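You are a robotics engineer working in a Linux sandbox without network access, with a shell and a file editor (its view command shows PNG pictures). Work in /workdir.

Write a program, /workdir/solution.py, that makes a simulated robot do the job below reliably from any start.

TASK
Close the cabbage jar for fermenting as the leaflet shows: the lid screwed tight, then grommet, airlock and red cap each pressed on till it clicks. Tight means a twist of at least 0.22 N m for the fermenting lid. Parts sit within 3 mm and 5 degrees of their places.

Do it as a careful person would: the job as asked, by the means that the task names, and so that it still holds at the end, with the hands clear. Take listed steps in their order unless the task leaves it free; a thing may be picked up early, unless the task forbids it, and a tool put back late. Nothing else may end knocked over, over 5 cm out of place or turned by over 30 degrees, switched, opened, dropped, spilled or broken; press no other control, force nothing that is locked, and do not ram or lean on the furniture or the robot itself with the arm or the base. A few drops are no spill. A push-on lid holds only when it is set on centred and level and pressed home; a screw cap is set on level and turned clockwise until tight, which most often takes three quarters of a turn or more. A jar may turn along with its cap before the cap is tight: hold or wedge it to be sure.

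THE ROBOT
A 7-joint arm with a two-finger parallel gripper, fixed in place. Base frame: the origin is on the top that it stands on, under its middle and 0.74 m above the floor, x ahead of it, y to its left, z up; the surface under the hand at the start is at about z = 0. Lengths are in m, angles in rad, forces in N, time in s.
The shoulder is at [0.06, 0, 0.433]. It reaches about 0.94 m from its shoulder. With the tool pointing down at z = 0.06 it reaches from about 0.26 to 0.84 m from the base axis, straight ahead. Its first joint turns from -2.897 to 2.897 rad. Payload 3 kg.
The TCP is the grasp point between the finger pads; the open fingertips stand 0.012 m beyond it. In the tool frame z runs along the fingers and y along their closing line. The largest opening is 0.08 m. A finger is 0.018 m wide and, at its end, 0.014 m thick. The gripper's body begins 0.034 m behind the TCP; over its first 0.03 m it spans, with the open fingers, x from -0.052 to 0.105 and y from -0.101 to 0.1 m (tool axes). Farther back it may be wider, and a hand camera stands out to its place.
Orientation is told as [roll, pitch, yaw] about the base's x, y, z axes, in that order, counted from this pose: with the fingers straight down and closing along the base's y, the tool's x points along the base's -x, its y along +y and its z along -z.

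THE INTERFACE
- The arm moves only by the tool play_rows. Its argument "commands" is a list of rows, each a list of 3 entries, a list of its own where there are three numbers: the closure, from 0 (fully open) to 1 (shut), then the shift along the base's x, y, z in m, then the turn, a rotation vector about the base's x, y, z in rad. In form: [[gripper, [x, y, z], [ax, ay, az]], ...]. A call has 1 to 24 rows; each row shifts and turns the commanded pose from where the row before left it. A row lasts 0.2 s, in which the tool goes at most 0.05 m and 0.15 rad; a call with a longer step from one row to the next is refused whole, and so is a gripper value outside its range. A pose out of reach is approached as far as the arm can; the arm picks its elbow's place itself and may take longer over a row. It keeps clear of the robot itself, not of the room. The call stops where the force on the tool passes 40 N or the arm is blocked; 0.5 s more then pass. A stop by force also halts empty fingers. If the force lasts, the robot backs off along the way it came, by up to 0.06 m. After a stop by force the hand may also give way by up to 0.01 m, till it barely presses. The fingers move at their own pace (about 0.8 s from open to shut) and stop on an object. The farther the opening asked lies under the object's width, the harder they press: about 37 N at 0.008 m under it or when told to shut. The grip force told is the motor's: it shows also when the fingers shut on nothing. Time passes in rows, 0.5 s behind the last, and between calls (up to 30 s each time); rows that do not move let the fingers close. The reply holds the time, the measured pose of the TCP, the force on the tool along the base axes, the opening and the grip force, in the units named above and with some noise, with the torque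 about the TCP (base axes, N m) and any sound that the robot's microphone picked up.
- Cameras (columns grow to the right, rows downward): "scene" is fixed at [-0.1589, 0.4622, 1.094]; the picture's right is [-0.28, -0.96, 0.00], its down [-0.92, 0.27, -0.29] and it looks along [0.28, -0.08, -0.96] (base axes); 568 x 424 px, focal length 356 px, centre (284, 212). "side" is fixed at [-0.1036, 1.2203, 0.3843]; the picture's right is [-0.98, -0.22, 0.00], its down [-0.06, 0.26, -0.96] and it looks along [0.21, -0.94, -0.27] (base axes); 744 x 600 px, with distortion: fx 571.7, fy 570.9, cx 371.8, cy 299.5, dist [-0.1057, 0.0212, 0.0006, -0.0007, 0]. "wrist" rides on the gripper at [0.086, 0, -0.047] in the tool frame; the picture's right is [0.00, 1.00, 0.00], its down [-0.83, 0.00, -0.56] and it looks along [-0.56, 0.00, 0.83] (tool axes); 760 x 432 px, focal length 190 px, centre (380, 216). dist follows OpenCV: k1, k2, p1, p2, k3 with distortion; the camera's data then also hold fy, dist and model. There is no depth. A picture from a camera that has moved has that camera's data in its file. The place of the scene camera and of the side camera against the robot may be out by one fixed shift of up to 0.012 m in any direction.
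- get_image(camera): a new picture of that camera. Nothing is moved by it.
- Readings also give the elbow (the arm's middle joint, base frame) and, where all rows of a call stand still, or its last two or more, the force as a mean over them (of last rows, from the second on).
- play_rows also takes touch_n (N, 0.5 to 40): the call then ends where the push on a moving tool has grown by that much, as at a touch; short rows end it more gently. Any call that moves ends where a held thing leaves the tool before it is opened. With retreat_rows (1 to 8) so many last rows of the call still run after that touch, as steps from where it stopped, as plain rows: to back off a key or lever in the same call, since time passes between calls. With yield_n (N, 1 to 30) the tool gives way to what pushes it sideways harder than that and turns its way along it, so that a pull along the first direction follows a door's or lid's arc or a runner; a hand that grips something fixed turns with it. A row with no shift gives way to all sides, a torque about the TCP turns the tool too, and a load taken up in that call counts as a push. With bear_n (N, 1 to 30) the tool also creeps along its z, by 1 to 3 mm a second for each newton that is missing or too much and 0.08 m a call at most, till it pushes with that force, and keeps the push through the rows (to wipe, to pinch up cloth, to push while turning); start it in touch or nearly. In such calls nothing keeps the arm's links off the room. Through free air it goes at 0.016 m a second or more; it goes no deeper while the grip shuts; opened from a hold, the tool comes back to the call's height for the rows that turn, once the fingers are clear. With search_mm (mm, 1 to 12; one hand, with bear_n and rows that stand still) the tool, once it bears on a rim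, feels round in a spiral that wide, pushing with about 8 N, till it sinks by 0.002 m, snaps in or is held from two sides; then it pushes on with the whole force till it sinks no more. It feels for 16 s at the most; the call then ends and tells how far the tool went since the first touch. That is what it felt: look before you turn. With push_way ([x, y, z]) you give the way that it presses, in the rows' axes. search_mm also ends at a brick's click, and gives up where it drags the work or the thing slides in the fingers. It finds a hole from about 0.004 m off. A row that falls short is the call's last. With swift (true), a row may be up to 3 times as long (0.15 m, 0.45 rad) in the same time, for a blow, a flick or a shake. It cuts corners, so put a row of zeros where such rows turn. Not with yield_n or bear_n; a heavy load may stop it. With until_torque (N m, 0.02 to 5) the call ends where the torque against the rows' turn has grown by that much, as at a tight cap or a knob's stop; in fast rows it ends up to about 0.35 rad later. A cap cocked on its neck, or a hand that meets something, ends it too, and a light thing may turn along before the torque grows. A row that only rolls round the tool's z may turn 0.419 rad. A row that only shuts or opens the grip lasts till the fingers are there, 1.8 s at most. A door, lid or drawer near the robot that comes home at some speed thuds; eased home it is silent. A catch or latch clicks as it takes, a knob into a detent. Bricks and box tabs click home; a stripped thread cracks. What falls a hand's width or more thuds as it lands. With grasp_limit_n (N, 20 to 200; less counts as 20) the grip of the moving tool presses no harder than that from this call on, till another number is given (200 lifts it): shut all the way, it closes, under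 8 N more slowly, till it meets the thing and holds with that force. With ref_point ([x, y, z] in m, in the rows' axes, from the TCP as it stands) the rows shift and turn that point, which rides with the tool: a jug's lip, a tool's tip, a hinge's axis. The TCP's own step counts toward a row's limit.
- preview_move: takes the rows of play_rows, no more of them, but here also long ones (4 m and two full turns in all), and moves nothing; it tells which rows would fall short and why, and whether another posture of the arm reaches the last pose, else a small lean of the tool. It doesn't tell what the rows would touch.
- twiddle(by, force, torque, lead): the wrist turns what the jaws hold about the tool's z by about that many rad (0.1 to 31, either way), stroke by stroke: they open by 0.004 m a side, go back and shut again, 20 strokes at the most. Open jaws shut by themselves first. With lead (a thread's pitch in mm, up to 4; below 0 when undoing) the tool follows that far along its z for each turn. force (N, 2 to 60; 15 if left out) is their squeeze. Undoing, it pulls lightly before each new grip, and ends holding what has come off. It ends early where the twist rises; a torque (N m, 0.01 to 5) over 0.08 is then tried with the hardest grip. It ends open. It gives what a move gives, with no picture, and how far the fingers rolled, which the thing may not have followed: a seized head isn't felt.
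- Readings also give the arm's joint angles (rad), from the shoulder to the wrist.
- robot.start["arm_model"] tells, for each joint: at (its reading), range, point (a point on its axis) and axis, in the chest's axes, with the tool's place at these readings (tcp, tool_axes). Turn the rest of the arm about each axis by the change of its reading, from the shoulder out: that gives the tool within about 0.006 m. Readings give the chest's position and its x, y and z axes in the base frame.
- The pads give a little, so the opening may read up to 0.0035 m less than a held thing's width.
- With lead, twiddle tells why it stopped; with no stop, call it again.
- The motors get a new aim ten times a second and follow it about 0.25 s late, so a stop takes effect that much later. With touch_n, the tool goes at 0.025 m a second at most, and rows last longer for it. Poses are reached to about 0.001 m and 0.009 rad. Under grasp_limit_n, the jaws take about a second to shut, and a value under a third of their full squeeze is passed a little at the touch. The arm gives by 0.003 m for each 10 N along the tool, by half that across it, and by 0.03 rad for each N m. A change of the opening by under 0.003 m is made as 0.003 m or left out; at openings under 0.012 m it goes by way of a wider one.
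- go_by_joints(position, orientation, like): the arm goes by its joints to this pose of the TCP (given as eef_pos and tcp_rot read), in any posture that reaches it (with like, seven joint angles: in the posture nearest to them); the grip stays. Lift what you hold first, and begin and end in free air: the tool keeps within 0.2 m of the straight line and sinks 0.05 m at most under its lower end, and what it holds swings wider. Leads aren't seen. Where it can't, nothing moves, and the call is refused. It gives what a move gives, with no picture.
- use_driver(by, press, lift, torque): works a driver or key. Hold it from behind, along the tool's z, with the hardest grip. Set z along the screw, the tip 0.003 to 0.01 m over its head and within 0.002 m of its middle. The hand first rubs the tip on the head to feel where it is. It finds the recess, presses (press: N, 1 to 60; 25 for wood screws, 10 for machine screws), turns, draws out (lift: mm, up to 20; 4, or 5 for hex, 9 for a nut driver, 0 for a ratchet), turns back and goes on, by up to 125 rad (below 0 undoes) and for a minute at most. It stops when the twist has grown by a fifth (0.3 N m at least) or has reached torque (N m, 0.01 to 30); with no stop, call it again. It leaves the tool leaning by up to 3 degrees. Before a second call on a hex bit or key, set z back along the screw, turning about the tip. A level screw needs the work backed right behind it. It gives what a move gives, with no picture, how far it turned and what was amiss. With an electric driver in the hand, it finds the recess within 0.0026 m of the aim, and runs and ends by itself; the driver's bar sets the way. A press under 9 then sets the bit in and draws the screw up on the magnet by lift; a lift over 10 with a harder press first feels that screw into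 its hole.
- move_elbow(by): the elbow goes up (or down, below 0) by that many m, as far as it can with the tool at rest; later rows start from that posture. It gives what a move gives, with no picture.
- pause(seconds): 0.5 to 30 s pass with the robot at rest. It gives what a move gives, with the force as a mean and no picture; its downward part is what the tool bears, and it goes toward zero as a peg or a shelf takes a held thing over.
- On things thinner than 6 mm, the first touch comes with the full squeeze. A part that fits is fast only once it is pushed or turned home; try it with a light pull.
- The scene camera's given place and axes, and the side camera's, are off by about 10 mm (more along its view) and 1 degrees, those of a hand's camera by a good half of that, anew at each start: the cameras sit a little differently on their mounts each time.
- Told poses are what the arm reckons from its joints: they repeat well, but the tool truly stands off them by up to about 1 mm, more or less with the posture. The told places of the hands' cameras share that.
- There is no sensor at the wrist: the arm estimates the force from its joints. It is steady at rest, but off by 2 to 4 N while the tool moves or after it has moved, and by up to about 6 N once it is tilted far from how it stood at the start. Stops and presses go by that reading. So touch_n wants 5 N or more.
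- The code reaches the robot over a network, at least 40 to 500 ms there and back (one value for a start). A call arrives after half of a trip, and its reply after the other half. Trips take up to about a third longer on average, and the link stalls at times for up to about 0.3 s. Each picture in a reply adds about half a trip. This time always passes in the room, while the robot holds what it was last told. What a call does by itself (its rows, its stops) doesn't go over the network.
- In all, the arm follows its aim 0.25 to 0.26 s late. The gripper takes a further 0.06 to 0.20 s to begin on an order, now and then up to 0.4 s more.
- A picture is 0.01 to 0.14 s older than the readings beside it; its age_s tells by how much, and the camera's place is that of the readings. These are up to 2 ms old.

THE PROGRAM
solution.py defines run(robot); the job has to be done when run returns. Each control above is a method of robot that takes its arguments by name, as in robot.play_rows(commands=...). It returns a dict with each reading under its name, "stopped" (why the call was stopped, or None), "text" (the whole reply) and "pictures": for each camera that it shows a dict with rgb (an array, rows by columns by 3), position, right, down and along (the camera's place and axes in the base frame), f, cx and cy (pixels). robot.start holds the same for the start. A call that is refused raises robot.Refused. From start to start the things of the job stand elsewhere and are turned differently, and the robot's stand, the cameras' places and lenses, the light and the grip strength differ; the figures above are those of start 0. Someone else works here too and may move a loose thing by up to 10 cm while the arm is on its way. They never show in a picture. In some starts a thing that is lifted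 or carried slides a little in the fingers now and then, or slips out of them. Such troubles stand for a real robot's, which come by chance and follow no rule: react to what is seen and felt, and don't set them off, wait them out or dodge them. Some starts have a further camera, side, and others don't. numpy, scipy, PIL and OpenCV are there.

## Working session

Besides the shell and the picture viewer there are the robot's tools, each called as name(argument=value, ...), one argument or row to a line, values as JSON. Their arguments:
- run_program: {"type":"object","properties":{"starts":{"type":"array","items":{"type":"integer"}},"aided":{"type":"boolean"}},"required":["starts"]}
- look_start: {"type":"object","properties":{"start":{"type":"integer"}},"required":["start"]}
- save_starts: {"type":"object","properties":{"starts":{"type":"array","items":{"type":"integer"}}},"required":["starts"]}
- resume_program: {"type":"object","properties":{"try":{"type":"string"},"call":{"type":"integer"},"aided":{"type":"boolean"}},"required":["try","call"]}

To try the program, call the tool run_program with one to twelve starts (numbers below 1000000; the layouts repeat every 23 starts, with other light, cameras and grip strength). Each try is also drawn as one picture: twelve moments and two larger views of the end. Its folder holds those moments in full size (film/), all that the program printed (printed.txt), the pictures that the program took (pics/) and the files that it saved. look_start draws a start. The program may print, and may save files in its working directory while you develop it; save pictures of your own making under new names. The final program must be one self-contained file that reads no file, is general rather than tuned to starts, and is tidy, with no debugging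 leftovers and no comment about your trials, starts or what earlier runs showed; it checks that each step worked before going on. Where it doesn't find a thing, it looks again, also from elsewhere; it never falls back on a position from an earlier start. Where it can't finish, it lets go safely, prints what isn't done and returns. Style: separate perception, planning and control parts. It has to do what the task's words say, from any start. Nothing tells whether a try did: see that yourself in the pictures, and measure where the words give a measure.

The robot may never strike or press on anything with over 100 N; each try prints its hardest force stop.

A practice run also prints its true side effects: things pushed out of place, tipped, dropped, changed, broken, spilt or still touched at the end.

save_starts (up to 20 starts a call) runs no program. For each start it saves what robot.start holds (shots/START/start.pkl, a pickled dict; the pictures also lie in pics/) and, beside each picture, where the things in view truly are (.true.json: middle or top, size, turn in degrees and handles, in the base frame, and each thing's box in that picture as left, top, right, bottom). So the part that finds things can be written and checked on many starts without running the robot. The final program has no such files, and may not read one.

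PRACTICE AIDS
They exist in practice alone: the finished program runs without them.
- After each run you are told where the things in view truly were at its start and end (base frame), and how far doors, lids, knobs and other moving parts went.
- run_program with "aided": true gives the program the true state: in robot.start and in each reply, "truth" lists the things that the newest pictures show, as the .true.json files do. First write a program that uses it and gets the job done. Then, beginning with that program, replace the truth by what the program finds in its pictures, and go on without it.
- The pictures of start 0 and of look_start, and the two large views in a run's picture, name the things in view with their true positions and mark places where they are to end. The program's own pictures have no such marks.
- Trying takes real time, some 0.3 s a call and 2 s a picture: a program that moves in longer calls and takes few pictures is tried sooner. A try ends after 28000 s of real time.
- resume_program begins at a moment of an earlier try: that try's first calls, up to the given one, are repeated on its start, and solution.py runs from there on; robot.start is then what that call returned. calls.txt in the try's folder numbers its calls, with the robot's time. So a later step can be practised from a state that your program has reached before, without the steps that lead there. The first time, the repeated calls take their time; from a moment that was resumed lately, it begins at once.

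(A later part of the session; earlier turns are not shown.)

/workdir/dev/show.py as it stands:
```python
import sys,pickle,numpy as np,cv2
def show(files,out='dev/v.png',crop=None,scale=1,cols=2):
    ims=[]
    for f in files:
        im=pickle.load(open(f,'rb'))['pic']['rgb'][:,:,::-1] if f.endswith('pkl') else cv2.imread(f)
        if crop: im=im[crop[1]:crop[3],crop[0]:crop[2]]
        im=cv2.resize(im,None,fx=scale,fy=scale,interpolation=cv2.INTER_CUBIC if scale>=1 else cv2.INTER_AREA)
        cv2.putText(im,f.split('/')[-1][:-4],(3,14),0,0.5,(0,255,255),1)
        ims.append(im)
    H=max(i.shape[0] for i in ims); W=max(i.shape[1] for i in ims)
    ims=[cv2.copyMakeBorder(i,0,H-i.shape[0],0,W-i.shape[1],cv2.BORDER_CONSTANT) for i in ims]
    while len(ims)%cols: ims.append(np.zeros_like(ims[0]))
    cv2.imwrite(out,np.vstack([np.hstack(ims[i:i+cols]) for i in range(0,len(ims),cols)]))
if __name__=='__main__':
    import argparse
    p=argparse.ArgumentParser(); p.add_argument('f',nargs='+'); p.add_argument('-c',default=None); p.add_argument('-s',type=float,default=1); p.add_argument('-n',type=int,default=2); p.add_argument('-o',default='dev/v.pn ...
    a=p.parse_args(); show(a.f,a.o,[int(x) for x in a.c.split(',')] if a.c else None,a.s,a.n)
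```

```bash
cd /workdir && cut -c1-170 runs/025_start21/printed.txt | head -135
```

```text
survey 11 pics [-4.4 -0.   4.8] [0.44 0.3  0.08]
take follower t 42.6 [0.2422 0.3431 0.34  ]
  pic 12 fit follower  conf 0.55 moved [ 0.6 -0.6  0. ] err [-0.7 -0.5 -0.5] tilt 0/0 w 0.0359 ff 0.1
  pic 13 fit follower  conf 0.48 moved [-0.3  0.   0. ] err [-1.1 -0.5 -0.5] tilt 0/0 w 0.0359 ff 0.0
  pic 14 fit follower HELD conf 0.60 moved [0.  0.1 0. ] err [-0.  -0.4 -0.5] tilt 0/0 w 0.0155 ff 38.3
set_on_jar follower t 84.3 [0.3387 0.5444 0.1071]
  pic 15 fit follower HELD conf 0.63 moved [-0.7  0.4 -0.3] err [-0.6  0.  -0.8] tilt 0/0 w 0.0155 ff 37.6
  pic 15 fit jar  conf 0.36 moved [0.5 0.2 0. ] err [-0.2 -0.2  0. ] tilt 0/0 w 0.0155 ff 37.6
  pic 16 fit follower HELD conf 0.63 moved [-0.1 -0.  -0. ] err [-0.1 -0.3 -0.7] tilt 0/0 w 0.0155 ff 37.7
  pic 16 fit jar  conf 0.36 moved [-0.2 -0.2  0. ] err [-0.3 -0.4  0. ] tilt 0/0 w 0.0155 ff 37.7
   stop t 109.2 [0.1205, 0.4231, 0.1286] [-2.3, 0.7, 0.2] stopped in row 12: the force on the tool changed by as much as was ask
let_go t 109.2 [0.1205 0.4231 0.1286]
inspect follower t 114.2 [0.1203 0.4232 0.2089]
  pic 18 fit jar  conf 0.44 moved [-0.1  0.3  0. ] err [-0.4 -0.1  0. ] tilt 0/0 w 0.0801 ff 0.1
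  pic 18 fit follower  conf 0.56 moved [-0.  -0.4 -0.2] err [-0.4  0.5 -0.7] tilt 0/0 w 0.0801 ff 0.1
take weight t 122.7 [0.1199 0.4234 0.21  ]
  pic 19 fit weight  conf 0.41 moved [-0.2 -0.1  0. ] err [-1.4 -0.1  0. ] tilt 0/0 w 0.0600 ff 0.0
  pic 20 fit weight  conf 0.51 moved [ 0. -0.  0.] err [-1.4 -0.1  0. ] tilt 0/0 w 0.0600 ff 0.1
  pic 21 fit weight HELD conf 0.50 moved [-0.8  1.1  0. ] err [-1.2  1.  -0. ] tilt 0/0 w 0.0398 ff 38.5
set_on_jar weight t 141.1 [0.1054 0.7777 0.1001]
  pic 22 fit weight HELD conf 0.61 moved [-0.7  0.6  0.4] err [-0.5 -0.5  0.4] tilt 0/0 w 0.0398 ff 37.3
  pic 22 fit jar  conf 0.42 moved [ 0.  -0.9  0. ] err [-0.4 -1.   0. ] tilt 0/0 w 0.0398 ff 37.3
  pic 23 fit weight HELD conf 0.63 moved [ 0.1  0.1 -0.1] err [ 0.  -1.2  0.3] tilt 0/0 w 0.0398 ff 37.8
  pic 23 fit jar  conf 0.41 moved [0.2 0.1 0. ] err [-0.2 -0.9  0. ] tilt 0/0 w 0.0398 ff 37.8
   stop t 162.5 [0.12, 0.4243, 0.1272] [-0.1, -1.0, -3.4] stopped in row 9: the force on the tool changed by as much as was aske
let_go t 162.5 [0.12   0.4243 0.1272]
inspect weight t 167.1 [0.1205 0.4239 0.2019]
  pic 25 fit jar  conf 0.44 moved [-0.4  0.6  0. ] err [-0.5 -0.3  0. ] tilt 0/0 w 0.0797 ff 0.1
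  pic 25 fit weight  conf 0.65 moved [-0.1  0.3 -1.3] err [-0.6 -0.5 -0.8] tilt 0/0 w 0.0797 ff 0.1
take gasket t 182.2 [0.1197 0.4228 0.2101]
  pic 26 fit gasket  conf 0.86 moved [-0.2 -0.3  0. ] err [-0.9  0.1  0.3] tilt 0/0 w 0.0272 ff 0.0
  pic 27 fit gasket  conf 0.76 moved [-0.1  0.1  0. ] err [-1.   0.2  0.3] tilt 0/0 w 0.0272 ff 0.1
  pic 28 fit gasket HELD conf 0.67 moved [-2.4  2.4  0. ] err [-1.3  0.8  0.2] tilt 0/0 w 0.0061 ff 38.3
set_on_jar gasket t 204.5 [0.2778 0.743  0.095 ]
  pic 29 fit gasket HELD conf 0.64 moved [-0.2  0.4  0.8] err [ 0.4 -0.7  1. ] tilt 0/0 w 0.0061 ff 38.3
  pic 29 fit jar  conf 0.36 moved [-0.2 -0.9  0. ] err [-0.8 -1.2  0. ] tilt 0/0 w 0.0061 ff 38.3
  pic 30 fit gasket HELD conf 0.64 moved [-0.2 -0.2 -0.3] err [ 0.1 -0.5  0.5] tilt 0/0 w 0.0061 ff 37.1
  pic 30 fit jar  conf 0.35 moved [-0.3 -0.3  0. ] err [-1.  -1.5  0. ] tilt 0/0 w 0.0061 ff 37.1
   stop t 219.9 [0.1845, 0.4027, 0.1635] [-2.4, -1.6, 0.2] stopped in row 14: the force on the tool changed by as much as was ask
let_go t 220.7 [0.1843 0.4026 0.1662]
inspect gasket t 223.3 [0.1841 0.4022 0.1912]
  pic 32 fit jar  conf 0.42 moved [0.5 1.  0. ] err [-0.5 -0.5  0. ] tilt 0/0 w 0.0801 ff 0.0
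  pic 32 fit gasket  conf 0.74 moved [-0.5  0.4 -0.1] err [-1.  -0.2  0.2] tilt 1/0 w 0.0801 ff 0.0
take lid t 238.9 [0.1192 0.4221 0.2095]
  pic 33 fit lid  conf 0.55 moved [-0.3 -0.7  0. ] err [-0.6 -0.4 -0.4] tilt 0/0 w 0.0580 ff 0.2
  pic 34 fit lid  conf 0.53 moved [ 0.1 -0.1  0. ] err [-0.5 -0.5 -0.4] tilt 0/0 w 0.0580 ff 0.0
  pic 35 fit lid HELD conf 0.49 moved [-0.9 -0.6  0. ] err [-0.4 -0.1 -0.4] tilt 0/0 w 0.0377 ff 37.9
set_on_jar lid t 260.6 [0.3682 0.2589 0.1073]
   posture off [-0.17 -0.    0.17  0.    0.01 -0.   -0.  ]
   posture off [-0.32  0.    0.32  0.    0.01 -0.01 -0.01]
   posture off [-0.47  0.    0.46  0.   -0.01 -0.01  0.  ]
  pic 36 fit lid HELD conf 0.57 moved [-0.7 -0.3 -0.2] err [-1.2  0.1 -0.4] tilt 0/0 w 0.0377 ff 37.8
  pic 36 fit jar  conf 0.45 moved [ 0.6 -0.1  0. ] err [ 0.1 -0.7  0. ] tilt 0/0 w 0.0377 ff 37.8
  pic 37 fit lid HELD conf 0.55 moved [-0.2 -0.2  0.2] err [-0.6 -0.4 -0.7] tilt 0/0 w 0.0377 ff 38.5
  pic 37 fit jar  conf 0.62 moved [-1.   0.5  0. ] err [-0.9 -0.2  0. ] tilt 0/0 w 0.0377 ff 38.5
   stop t 281.5 [0.1199, 0.4237, 0.1781] [-3.9, -1.6, -1.8] stopped in row 9: the force on the tool changed by as much as was aske
let_go t 281.5 [0.1199 0.4237 0.1781]
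inspect lid t 284.5 [0.12   0.4238 0.2106]
   posture off [-0.2   0.    0.19 -0.   -0.02  0.    0.01]
  pic 39 fit jar  conf 0.62 moved [ 0.1 -0.5  0. ] err [-0.8 -0.7  0. ] tilt 0/0 w 0.0796 ff 0.0
  pic 39 fit lid  conf 0.57 moved [ 0.2  0.4 -0.5] err [-0.6 -0.3 -0.9] tilt 0/0 w 0.0796 ff 0.0
screw_lid t 292.8 [0.1191 0.4236 0.2369]
   posture off [-0.19  0.    0.19  0.   -0.02 -0.    0.01]
   posture off [-0.28  0.    0.28 -0.   -0.01 -0.    0.01]
   stop t 305.6 [0.1192, 0.4234, 0.174] [-0.4, -0.3, -0.7] stopped in row 3: the force on the tool changed by as much as was aske
   stop t 331.8 [0.1197, 0.4239, 0.1717] [-0.5, -0.7, -0.6] stopped in row 5: the force on the tool changed by as much as was aske
   stop t 355.5 [0.1194, 0.4238, 0.1694] [-0.5, -0.1, 0.2] stopped in row 5: the force on the tool changed by as much as was aske
   stop t 362.9 [0.1195, 0.4243, 0.1679] [-2.0, -1.8, 0.6] stopped in row 24: the torque grew by the amount asked; the commanded 
   stop t 374.7 [0.1191, 0.4232, 0.1681] [-0.1, 0.0, -0.4] stopped in row 6: the force on the tool changed by as much as was aske
   stop t 377.6 [0.1194, 0.4245, 0.1683] [1.3, -0.3, -0.1] stopped in row 3: the torque grew by the amount asked; the commanded p
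take grommet t 380.0 [0.1194 0.4243 0.1817]
  pic 40 fit grommet  conf 0.61 moved [-0.7 -0.5  0. ] err [-0.8 -0.2 -0.1] tilt 0/0 w 0.0452 ff 0.0
  pic 41 fit grommet  conf 0.74 moved [ 0.  -0.1  0. ] err [-0.8 -0.2 -0.1] tilt 0/0 w 0.0452 ff 0.0
  pic 42 fit grommet HELD conf 0.55 moved [-0.8  0.7  0. ] err [-1.6  0.4 -0. ] tilt 0/0 w 0.0194 ff 3.2
set_on_jar grommet t 407.1 [0.2689 0.1104 0.0945]
  pic 43 fit grommet HELD conf 0.50 moved [ 0.1  0.6 -0.8] err [-0.8 -0.4 -0.8] tilt 1/0 w 0.0194 ff 2.9
  pic 43 fit lid  conf 0.50 moved [-0.8  0.4  0. ] err [-0.3  0.1 -0.4] tilt 0/0 w 0.0194 ff 2.9
  pic 44 fit grommet HELD conf 0.61 moved [0.3 0.2 0.2] err [-1.2  0.1 -0.2] tilt 0/1 w 0.0230 ff 6.9
  pic 44 fit lid  conf 0.47 moved [-0.2  0.1  0. ] err [-0.6  0.3 -0.4] tilt 0/0 w 0.0230 ff 6.9
   stop t 421.6 [0.119, 0.4254, 0.1871] [-0.8, -1.5, 1.0] stopped in row 11: the force on the tool changed by as much as was ask
let_go t 421.6 [0.119  0.4254 0.1871]
inspect grommet t 424.8 [0.1188 0.4251 0.217 ]
  pic 46 fit lid  conf 0.61 moved [-0.1  0.   0. ] err [-0.7  0.3 -0.4] tilt 0/0 w 0.0801 ff 0.1
  pic 46 fit grommet  conf 0.69 moved [-0.3  0.2 -0.2] err [-1.2  0.  -0.3] tilt 1/0 w 0.0801 ff 0.1
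press_home grommet t 433.8 [0.1183 0.4238 0.2404]
   posture off [-0.2  -0.    0.2   0.   -0.01 -0.    0.01]
   stop t 447.2 [0.1178, 0.424, 0.1935] [1.2, -1.2, 0.4] stopped in row 8: the force on the tool changed by as much as was aske
   HEARD snap t 453.8
   stop t 454.8 [0.1181, 0.4249, 0.1922] [0.7, -0.3, 0.9] stopped in row 2: the force on the tool changed by as much as was aske
take airlock t 454.8 [0.1181 0.4249 0.1922]
  pic 47 fit airlock  conf 0.79 moved [-0.1 -0.4  0. ] err [-0.4  0.1 -0.2] tilt 90/90 w 0.0556 ff 0.1
  pic 48 fit airlock  conf 0.68 moved [-0.1  0.1  0. ] err [-0.6  0.2 -0.2] tilt 90/90 w 0.0556 ff 0.1
  pic 49 fit airlock HELD conf 0.73 moved [-0.7 -0.1  0. ] err [-1.2  0.1 -0.2] tilt 90/90 w 0.0355 ff 18.7
set_on_jar airlock t 475.7 [0.2856 0.4257 0.089 ]
  pic 50 fit airlock HELD conf 0.59 moved [-1.  -0.9  0.4] err [-0.8 -0.7  0.1] tilt 0/0 w 0.0355 ff 18.2
  pic 50 fit lid+grommet  conf 0.78 moved [0.9 0.4 0. ] err [ 0.3  0.7 -0.4] tilt 0/0 w 0.0355 ff 18.2
  pic 51 fit airlock HELD conf 0.60 moved [-0.1  0.3  0.2] err [-0.5 -1.   0.8] tilt 2/0 w 0.0355 ff 18.6
  pic 51 fit lid+grommet  conf 0.76 moved [ 0.1 -0.2  0. ] err [ 0.3  0.5 -0.4] tilt 0/0 w 0.0355 ff 18.6
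   stop t 497.9 [0.1193, 0.4266, 0.2305] [-1.8, -1.4, 5.4] stopped in row 9: the force on the tool changed by as much as was aske
let_go t 497.9 [0.1193 0.4266 0.2305]
inspect airlock t 501.1 [0.1199 0.4263 0.269 ]
  pic 53 fit lid+grommet  conf 0.62 moved [-0.7 -0.2  0. ] err [-0.4  0.3 -0.4] tilt 0/0 w 0.0796 ff 0.1
  pic 53 fit airlock  conf 0.74 moved [0.1 0.1 0.4] err [-0.5  0.   0.4] tilt 0/0 w 0.0796 ff 0.1
press_home airlock t 519.5 [0.119  0.4246 0.3011]
   posture off [-0.16 -0.    0.16  0.    0.03 -0.   -0.02]
   posture off [-0.16 -0.    0.16  0.    0.02 -0.   -0.01]
   stop t 532.9 [0.1189, 0.4247, 0.2535] [-0.9, -0.4, 0.0] stopped in row 9: the force on the tool changed by as much as was aske
   HEARD snap t 537.2
take bell t 539.2 [0.1188 0.4234 0.2752]
  pic 54 fit bell  conf 0.84 moved [-0.5 -0.9  0. ] err [-0.4 -0.2 -0.5] tilt 0/0 w 0.0411 ff 0.0
  pic 55 fit bell  conf 0.62 moved [-0.   0.1  0. ] err [-0.4 -0.  -0.5] tilt 0/0 w 0.0411 ff 0.0
  pic 56 fit bell HELD conf 0.64 moved [-0.3 -0.   0. ] err [-0.7 -0.  -0.5] tilt 0/0 w 0.0202 ff 18.1
   stop t 567.1 [0.3702, 0.0119, 0.0685] [-1.6, 0.2, -0.9] stopped in row 7: the held thing left the tool; the commanded pose is 
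bell: it does not come up; looking again
set_on_jar bell t 569.7 [0.37   0.0118 0.1188]
  pic 57 fit bell HELD conf 0.22 moved [-0.5 -2.5 -2.6] err [-251.1  409.4  258.8] tilt 6/0 w 0.0173 ff 0.0
bell: it is not in the hand; looking again
find_again bell t 579.2 [0.1182 0.4246 0.3509]
   posture off [-0.18  0.    0.18 -0.    0.    0.   -0.01]
   posture off [-0.18  0.    0.18 -0.   -0.01  0.    0.  ]
   posture off [-0.23 -0.    0.23  0.    0.02 -0.   -0.02]
   posture off [-0.24  0.    0.24 -0.    0.    0.   -0.  ]
  find bell None
   posture off [-0.15 -0.    0.15  0.    0.01 -0.   -0.01]
  find bell (array([0.369, 0.013, 0.018]), 'err [-0.1  1.  -0.5] tilt 0/0')
take bell t 622.0 [ 0.0731 -0.4135  0.4196]
  pic 66 fit bell  conf 0.84 moved [-0.9 -1.2  0. ] err [-1.  -0.2 -0.5] tilt 0/0 w 0.0410 ff 0.0
  pic 67 fit bell  conf 0.60 moved [0.1 0.3 0. ] err [-0.9  0.2 -0.5] tilt 0/0 w 0.0410 ff 0.0
  pic 68 fit bell HELD conf 0.59 moved [ 0.1 -0.7  0. ] err [-0.8 -0.5 -0.5] tilt 0/0 w 0.0202 ff 18.4
set_on_jar bell t 649.3 [0.3685 0.0113 0.1094]
  pic 69 fit bell HELD conf 0.84 moved [-0.4  2.   2. ] err [-0.2  1.1  1.4] tilt 4/0 w 0.0202 ff 18.7
  pic 69 fit lid+grommet+airlock  conf 0.78 moved [ 0.4 -0.6  0. ] err [ 0.  -0.3 -0.4] tilt 0/0 w 0.0202 ff 18.7
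  pic 70 fit bell HELD conf 0.82 moved [-0.  -0.5  0.1] err [-0.4  1.1  1.2] tilt 0/4 w 0.0202 ff 18.4
  pic 70 fit lid+grommet+airlock  conf 0.76 moved [-0.1  0.2  0. ] err [-0.1 -0.1 -0.4] tilt 0/0 w 0.0202 ff 18.4
   stop t 668.3 [0.1187, 0.4243, 0.2538] [-0.7, -2.0, 0.9] stopped in row 10: the force on the tool changed by as much as was ask
```

```bash
cd /workdir && ls runs/025_start21/pics | sed -n '1,6p;140,150p'; python3 dev/show.py runs/025_start21/pics/07[0-2]_wrist.png runs/025_start21/pics/057_wrist.png runs/025_start21/pics/053_wrist.png runs/025_start21/pics/081_wrist.png -c 180,0,580,400 -s 1.5 -n 3
```

```text
000_scene.json
000_scene.png
000_side.json
000_side.png
000_wrist.json
000_wrist.png
483_wrist.png
490_wrist.json
490_wrist.png
496_wrist.json
496_wrist.png
500_wrist.json
500_wrist.png
518_wrist.json
518_wrist.png
522_wrist.json
522_wrist.png[ WARN:0@0.014] global loadsave.cpp:275 findDecoder imread_('runs/025_start21/pics/07[0-2]_wrist.png'): can't open/read file: check file path/integrity
Traceback (most recent call last):
  File "/workdir/dev/show.py", line 17, in <module>
    a=p.parse_args(); show(a.f,a.o,[int(x) for x in a.c.split(',')] if a.c else None,a.s,a.n)
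                      ~~~~^^^^^^^^^^^^^^^^^^^^^^^^^^^^^^^^^^^^^^^^^^^^^^^^^^^^^^^^^^^^^^^^^^^
  File "/workdir/dev/show.py", line 6, in show
    if crop: im=im[crop[1]:crop[3],crop[0]:crop[2]]
                ~~^^^^^^^^^^^^^^^^^^^^^^^^^^^^^^^^^
TypeError: 'NoneType' object is not subscriptable
```

View /workdir/dev/v.png

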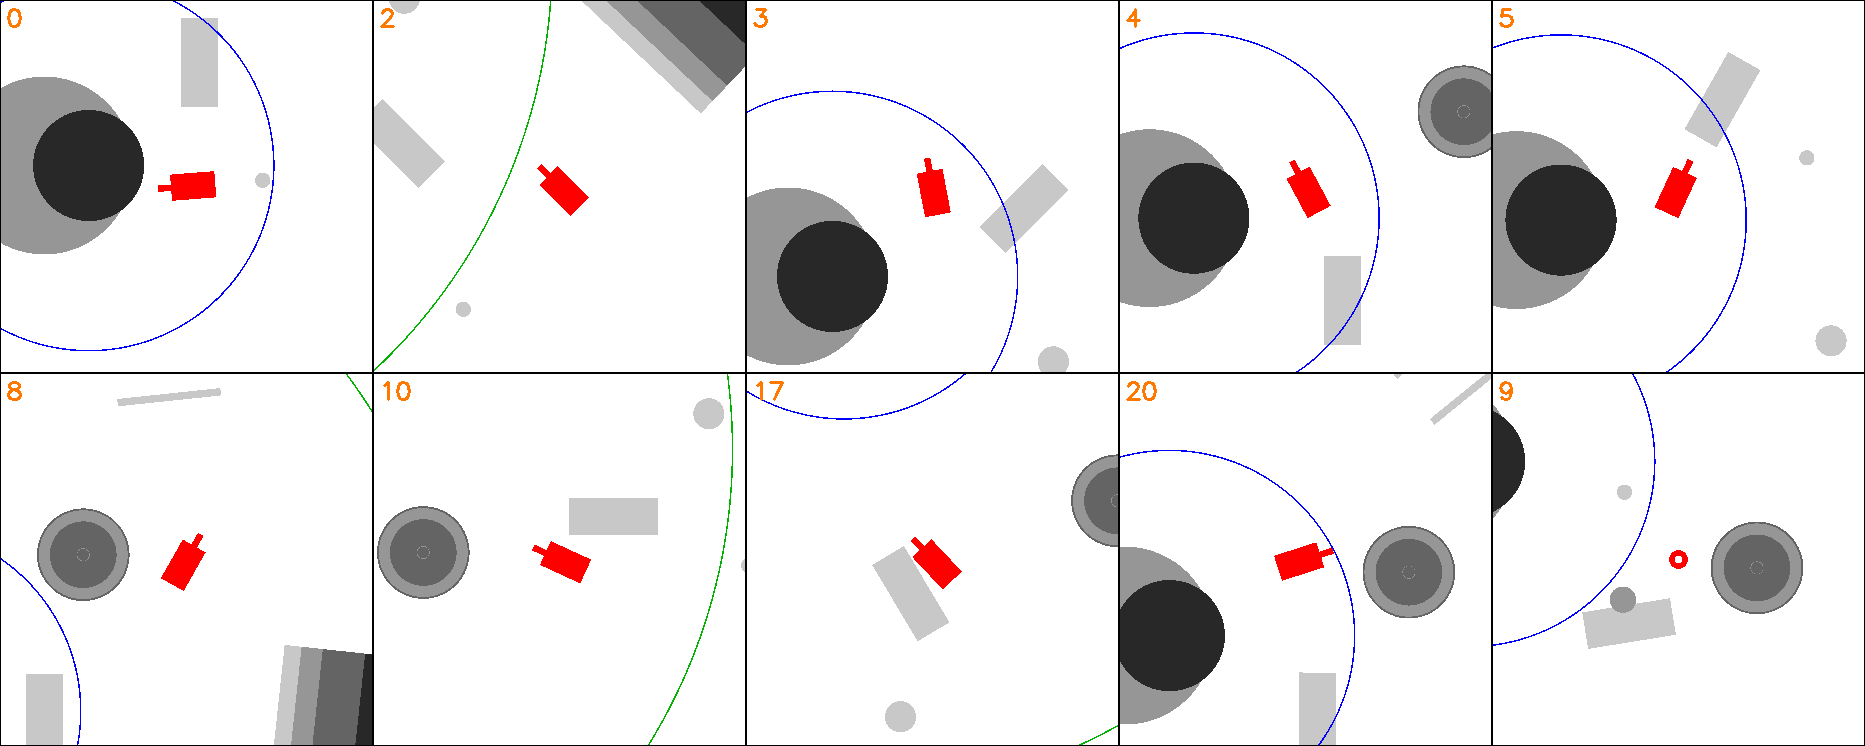

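```bash
cd /workdir && cat > dev/pics.sh <<'E'
#!/bin/bash
# pics.sh RUN "n n n" [show options]: the n-th wrist pictures of a run
r=$1; F=($(ls /workdir/runs/$r/pics/*_wrist.png | sort -V)); L=""; for n in $2; do L="$L ${F[$n]}"; done; shift 2; echo $L | xargs -n1 basename | tr '\n' ' '; python3 /workdir/dev/show.py $L "$@"
E
chmod +x dev/pics.sh; dev/pics.sh 025_start21 "70 71 72 57 53 81" -c 180,0,580,400 -s 1.5 -n 3; cat runs/025_start21/pics/483_wrist.json | head -c 700; sed -n 380,384p runs/025_start21/calls.txt | cut -c1-200
```

```text
500_wrist.png 518_wrist.png 522_wrist.png 432_wrist.png 393_wrist.png 561_wrist.png {"position": [0.4597, 0.0118, 0.074], "right": [0.0029, -1.0, -0.0048], "down": [-0.7365, -0.0053, 0.6764], "along": [-0.6764, 0.0015, -0.7365], "f": 190.3, "cx": 380.0, "cy": 216.0, "age_s": 0.022}380 565.2 s play_rows
381 565.3 s get_image
382 567.1 s play_rows
383 569.7 s play_rows
384 571.4 s go_by_joints
```

View /workdir/dev/v.png

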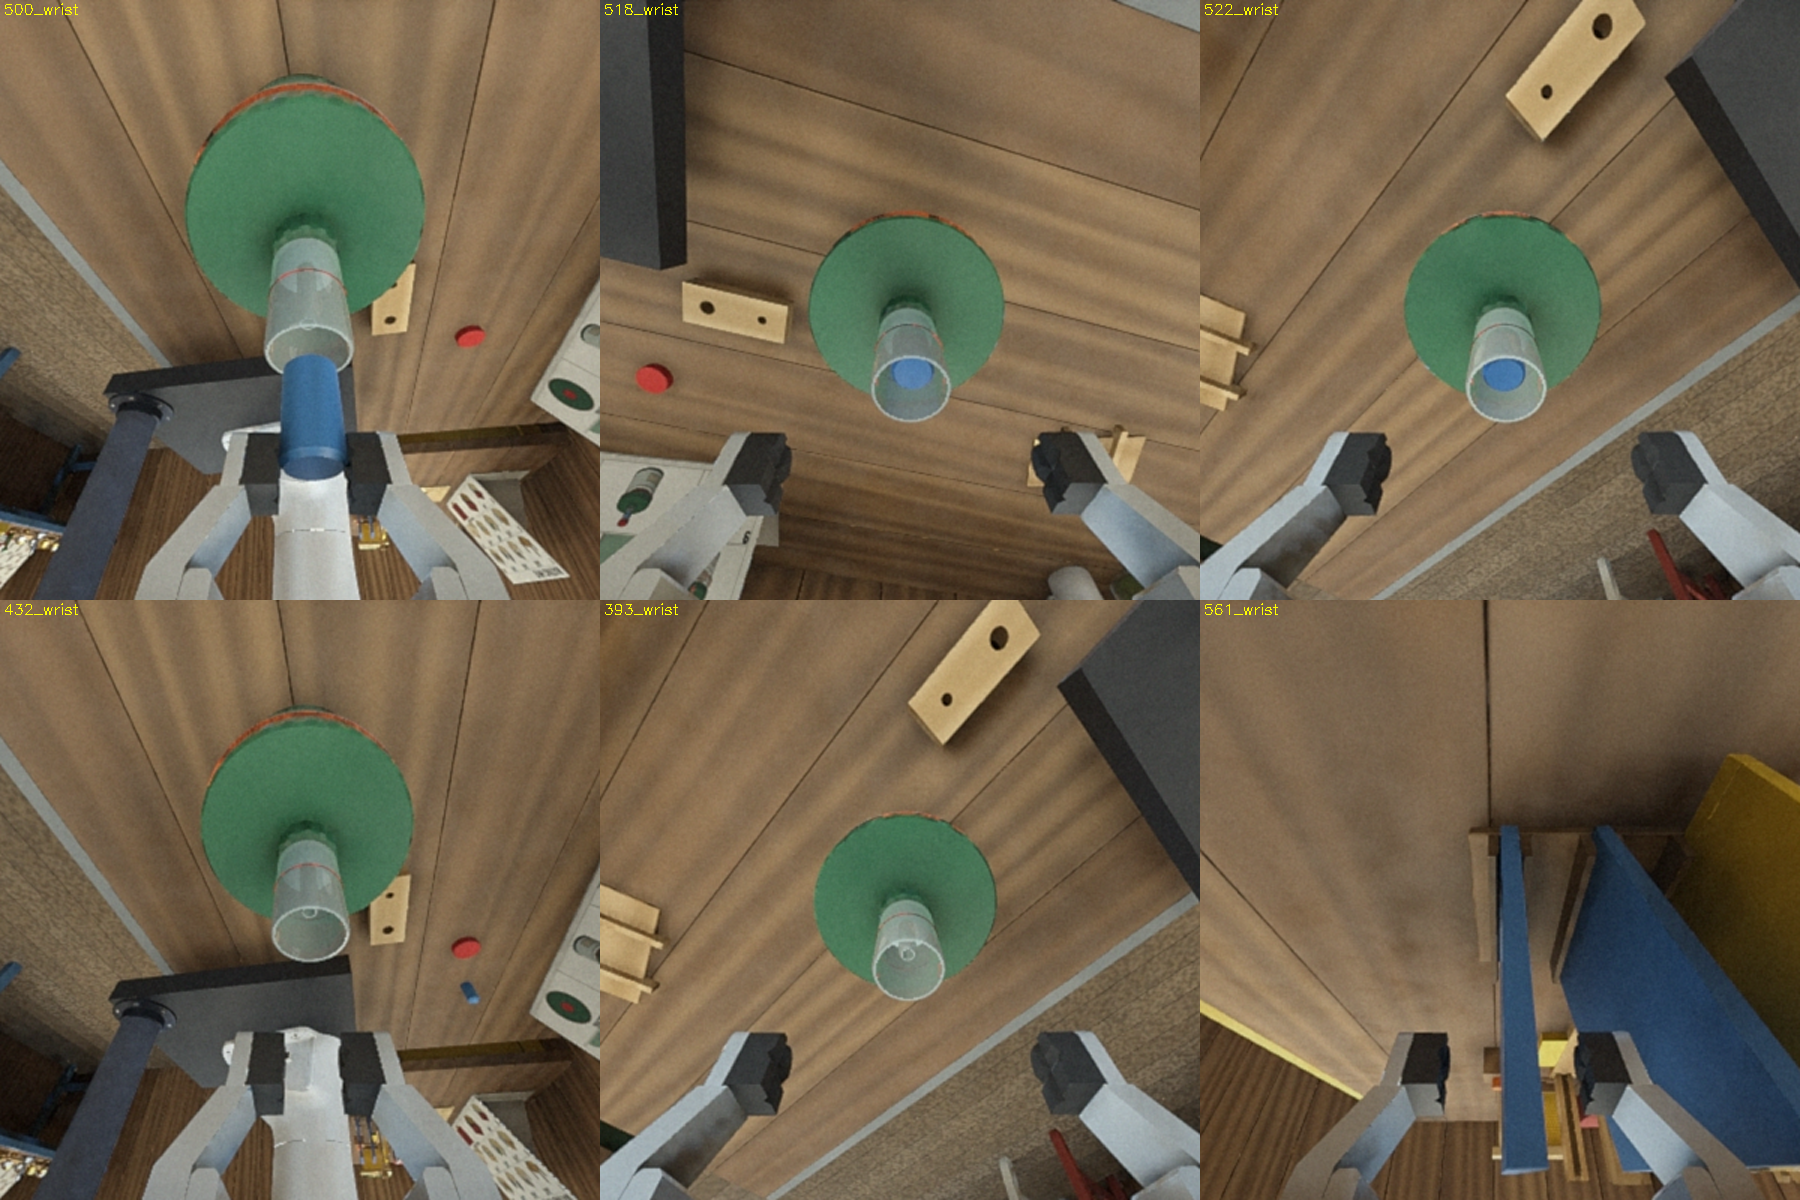

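```bash
cd /workdir && wc -l src/* && cat src/a_geometry.py src/a_world.py
```

```text
   96 src/a_geometry.py
  110 src/a_world.py
  118 src/b1_view.py
   87 src/b2_find.py
  132 src/b3_fit.py
   98 src/b4_scene.py
  108 src/c_kin.py
  162 src/c_plan.py
  166 src/c_tasks.py
   57 src/c_views.py
  112 src/d_arm.py
  309 src/e_job.py
 1555 total
"""Closes the cabbage jar as its leaflet shows.

Order of assembly: follower, weight, gasket, lid, grommet, airlock, bell, red cap.
The file has five parts: geometry, perception, planning, control and the job itself.
Poses are 4 x 4 matrices in the base frame; lengths are in metres.
"""
from contextlib import suppress
from dataclasses import dataclass, replace
from functools import cached_property
from itertools import pairwise, product

import cv2
import numpy as np
from scipy.spatial.transform import Rotation

# =============================================================================
# Geometry
# =============================================================================

UP = np.array([0.0, 0.0, 1.0])
TOOL_DOWN = np.diag([-1.0, 1.0, -1.0])


def unit(v):
    v = np.asarray(v, float)
    return v / np.maximum(np.linalg.norm(v, axis=-1, keepdims=True), 1e-12)


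def rotation(vector):
    return Rotation.from_rotvec(vector).as_matrix()


def rotation_vector(matrix):
    return Rotation.from_matrix(matrix).as_rotvec()


def heading(angle):
    return np.array([np.cos(angle), np.sin(angle), 0.0])


def angle_between(a, b):
    return float(np.arccos(np.clip(unit(a) @ unit(b), -1.0, 1.0)))


def turn_onto(a, b):
    """The smallest rotation that takes direction a to direction b."""
    axis = np.cross(a, b)
    if np.linalg.norm(axis) < 1e-9:
        axis = np.cross(a, [0.3, 0.8, 0.5])
    return rotation(unit(axis) * angle_between(a, b))


def pose(position=(0, 0, 0), axes=None):
    matrix = np.eye(4)
    matrix[:3, 3] = position
    if axes is not None:
        matrix[:3, :3] = axes
    return matrix


def inverse(matrix):
    return pose(-matrix[:3, :3].T @ matrix[:3, 3], matrix[:3, :3].T)


def transform(matrix, points):
    return np.asarray(points) @ matrix[:3, :3].T + matrix[:3, 3]


def shifted(matrix, shift):
    return pose(matrix[:3, 3] + shift, matrix[:3, :3])


def spun(matrix, angle):
    """A pose turned about its own z axis."""
    return matrix @ pose(axes=rotation(UP * angle))


def pose_gap(a, b):
    """The shift and the turn, in base axes, that lead from pose a to pose b."""
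    return b[:3, 3] - a[:3, 3], rotation_vector(b[:3, :3] @ a[:3, :3].T)


def blend(a, b, share):
    shift, turn = pose_gap(a, b)
    return pose(a[:3, 3] + share * shift, rotation(share * turn) @ a[:3, :3])


def tilt_of(matrix):
    return angle_between(matrix[:3, 2], UP)


def circle(radius, height, count):
    angles = np.arange(count) * 2 * np.pi / count
    return np.c_[radius * np.cos(angles), radius * np.sin(angles), np.full(count, height)]


# Round things as stacked tubes (inner radius, outer radius, bottom, top) along their own z.
TUBES = {
    "jar": [(0.060, 0.0625, 0, 0.150), (0.060, 0.072, 0.126, 0.131), (0, 0.060, 0, 0.092)],
    "follower": [(0, 0.0575, 0, 0.006), (0, 0.008, 0.006, 0.045)],
    "weight": [(0.0088, 0.045, 0.002, 0.013), (0.0088, 0.0193, 0.013, 0.028)],
    "gasket": [(0.065, 0.072, 0.001, 0.0045)],
    "lid": [(0.0083, 0.0697, 0, 0.021), (0.0083, 0.0192, 0.021, 0.0372)],
    "grommet": [(0.005, 0.0078, 0.002, 0.011), (0.005, 0.0125, 0.011, 0.0178)],
    "airlock": [(0, 0.0047, 0, 0.018), (0, 0.0178, 0.018, 0.078)],
    "bell": [(0, 0.0103, 0.0005, 0.035)],
    "cap": [(0, 0.021, 0.001, 0.012)],
}
# Other things as boxes (lower corner, upper corner) in their own axes; the wall's are the leaflet's.
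BOXES = {
    "block": [((-0.060, -0.025, 0), (0.060, 0.025, 0.024))],
    "rest": [((-0.085, -0.050, 0), (0.085, 0.050, 0.004)),
             ((-0.045, -0.070, 0), (-0.035, 0.070, 0.016)),
             ((0.035, -0.070, 0), (0.045, 0.070, 0.016))],
    "leaflet": [((-0.21, -0.0965, 0), (0.21, 0.0965, 0.265))],
    "wall": [((-3, 0.18, -1), (3, 1, 0.6))],
}
# The leaflet's face leans back from the front of its box to a ridge at this y.
LEAFLET_RIDGE = 0.056
# The robot's own stand: plate and foot, then pedestal, column and camera pole as (x, y, tube).
STAND_BOXES = [((-0.195, -0.120, 0.07), (0.146, 0.220, 0.10)), ((-0.095, -0.095, 0.10), (0.10, 0.095, 0.19))]
STAND_TUBES = [(0, 0, (0, 0.12, 0, 0.07)), (0.06, 0, (0, 0.075, 0.1, 0.38)), (-0.16, 0.19, (0, 0.045, 0.1, 1.3))]
SHOULDER_RADIUS = 0.12
# A finger as boxes: half width, inner and outer face from the pad, and extent along the tool's z.
FINGER_BOXES = [(0.0095, -0.001, 0.0145, -0.010, 0.0125), (0.011, 0.002, 0.027, -0.034, -0.008)]

ORDER = ["follower", "weight", "gasket", "lid", "grommet", "airlock", "bell", "cap"]
# Height of each part's lower end over the table once it is in its place.
SEAT = {"follower": 0.092, "weight": 0.0975, "gasket": 0.130, "lid": 0.134,
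        "grommet": 0.162, "airlock": 0.162, "bell": 0.190, "cap": 0.231}
REST_HEIGHT = 0.016
BLOCK_HOLE_FLOOR = 0.006
FARTHEST, EASY_REACH = 1.05, 0.47


def length_of(name):
    return max(tube[3] for tube in TUBES[name])


def radius_of(name):
    return max(tube[1] for tube in TUBES[name])


@dataclass(eq=False)
class Thing:
    name: str
    pose: np.ndarray
    doubt: float = 0.0

    @property
    def foot(self):
        return self.pose[:3, 3]

    @property
    def axis(self):
        return self.pose[:3, 2]

    @property
    def middle(self):
        return self.foot + (self.axis * length_of(self.name) / 2 if self.name in TUBES else 0)


def stands_upright(thing):
    return tilt_of(thing.pose) < 0.6


def box_corners(box):
    return np.array(np.meshgrid(*np.transpose(box))).reshape(3, -1).T


def leaflet_face():
    (left, front, _), (right, _, top) = BOXES["leaflet"][0]
    return np.array([[left, front, 0], [right, front, 0], [right, LEAFLET_RIDGE, top], [left, LEAFLET_RIDGE, top]])


def tube_distance(points, tube):
    inner, outer, bottom, top = tube
    radius = np.hypot(points[..., 0], points[..., 1])
    across = np.maximum(radius - outer, inner - radius) if inner else radius - outer
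    along = np.maximum(points[..., 2] - top, bottom - points[..., 2])
    return np.hypot(np.maximum(across, 0), np.maximum(along, 0)) + np.minimum(np.maximum(across, along), 0)


def box_distance(points, box):
    beyond = np.maximum(box[0] - points, points - box[1])
    return np.linalg.norm(np.maximum(beyond, 0), axis=-1) + np.minimum(beyond.max(-1), 0)


def thing_distance(points, thing):
    local = transform(inverse(thing.pose), points)
    if thing.name in TUBES:
        distance = np.min([tube_distance(local, tube) for tube in TUBES[thing.name]], axis=0)
    else:
        distance = np.min([box_distance(local, box) for box in BOXES[thing.name]], axis=0)
    if thing.name == "leaflet":
        foot, _, _, ridge = leaflet_face()
        distance = np.maximum(distance, (local - foot) @ unit(np.cross([1, 0, 0], ridge - foot)))
    return distance - thing.doubt


def stand_distance(points):
    distances = [box_distance(points, box) for box in STAND_BOXES]
    distances += [tube_distance(points - [x, y, 0], tube) for x, y, tube in STAND_TUBES]
    return np.min(distances, axis=0)
```

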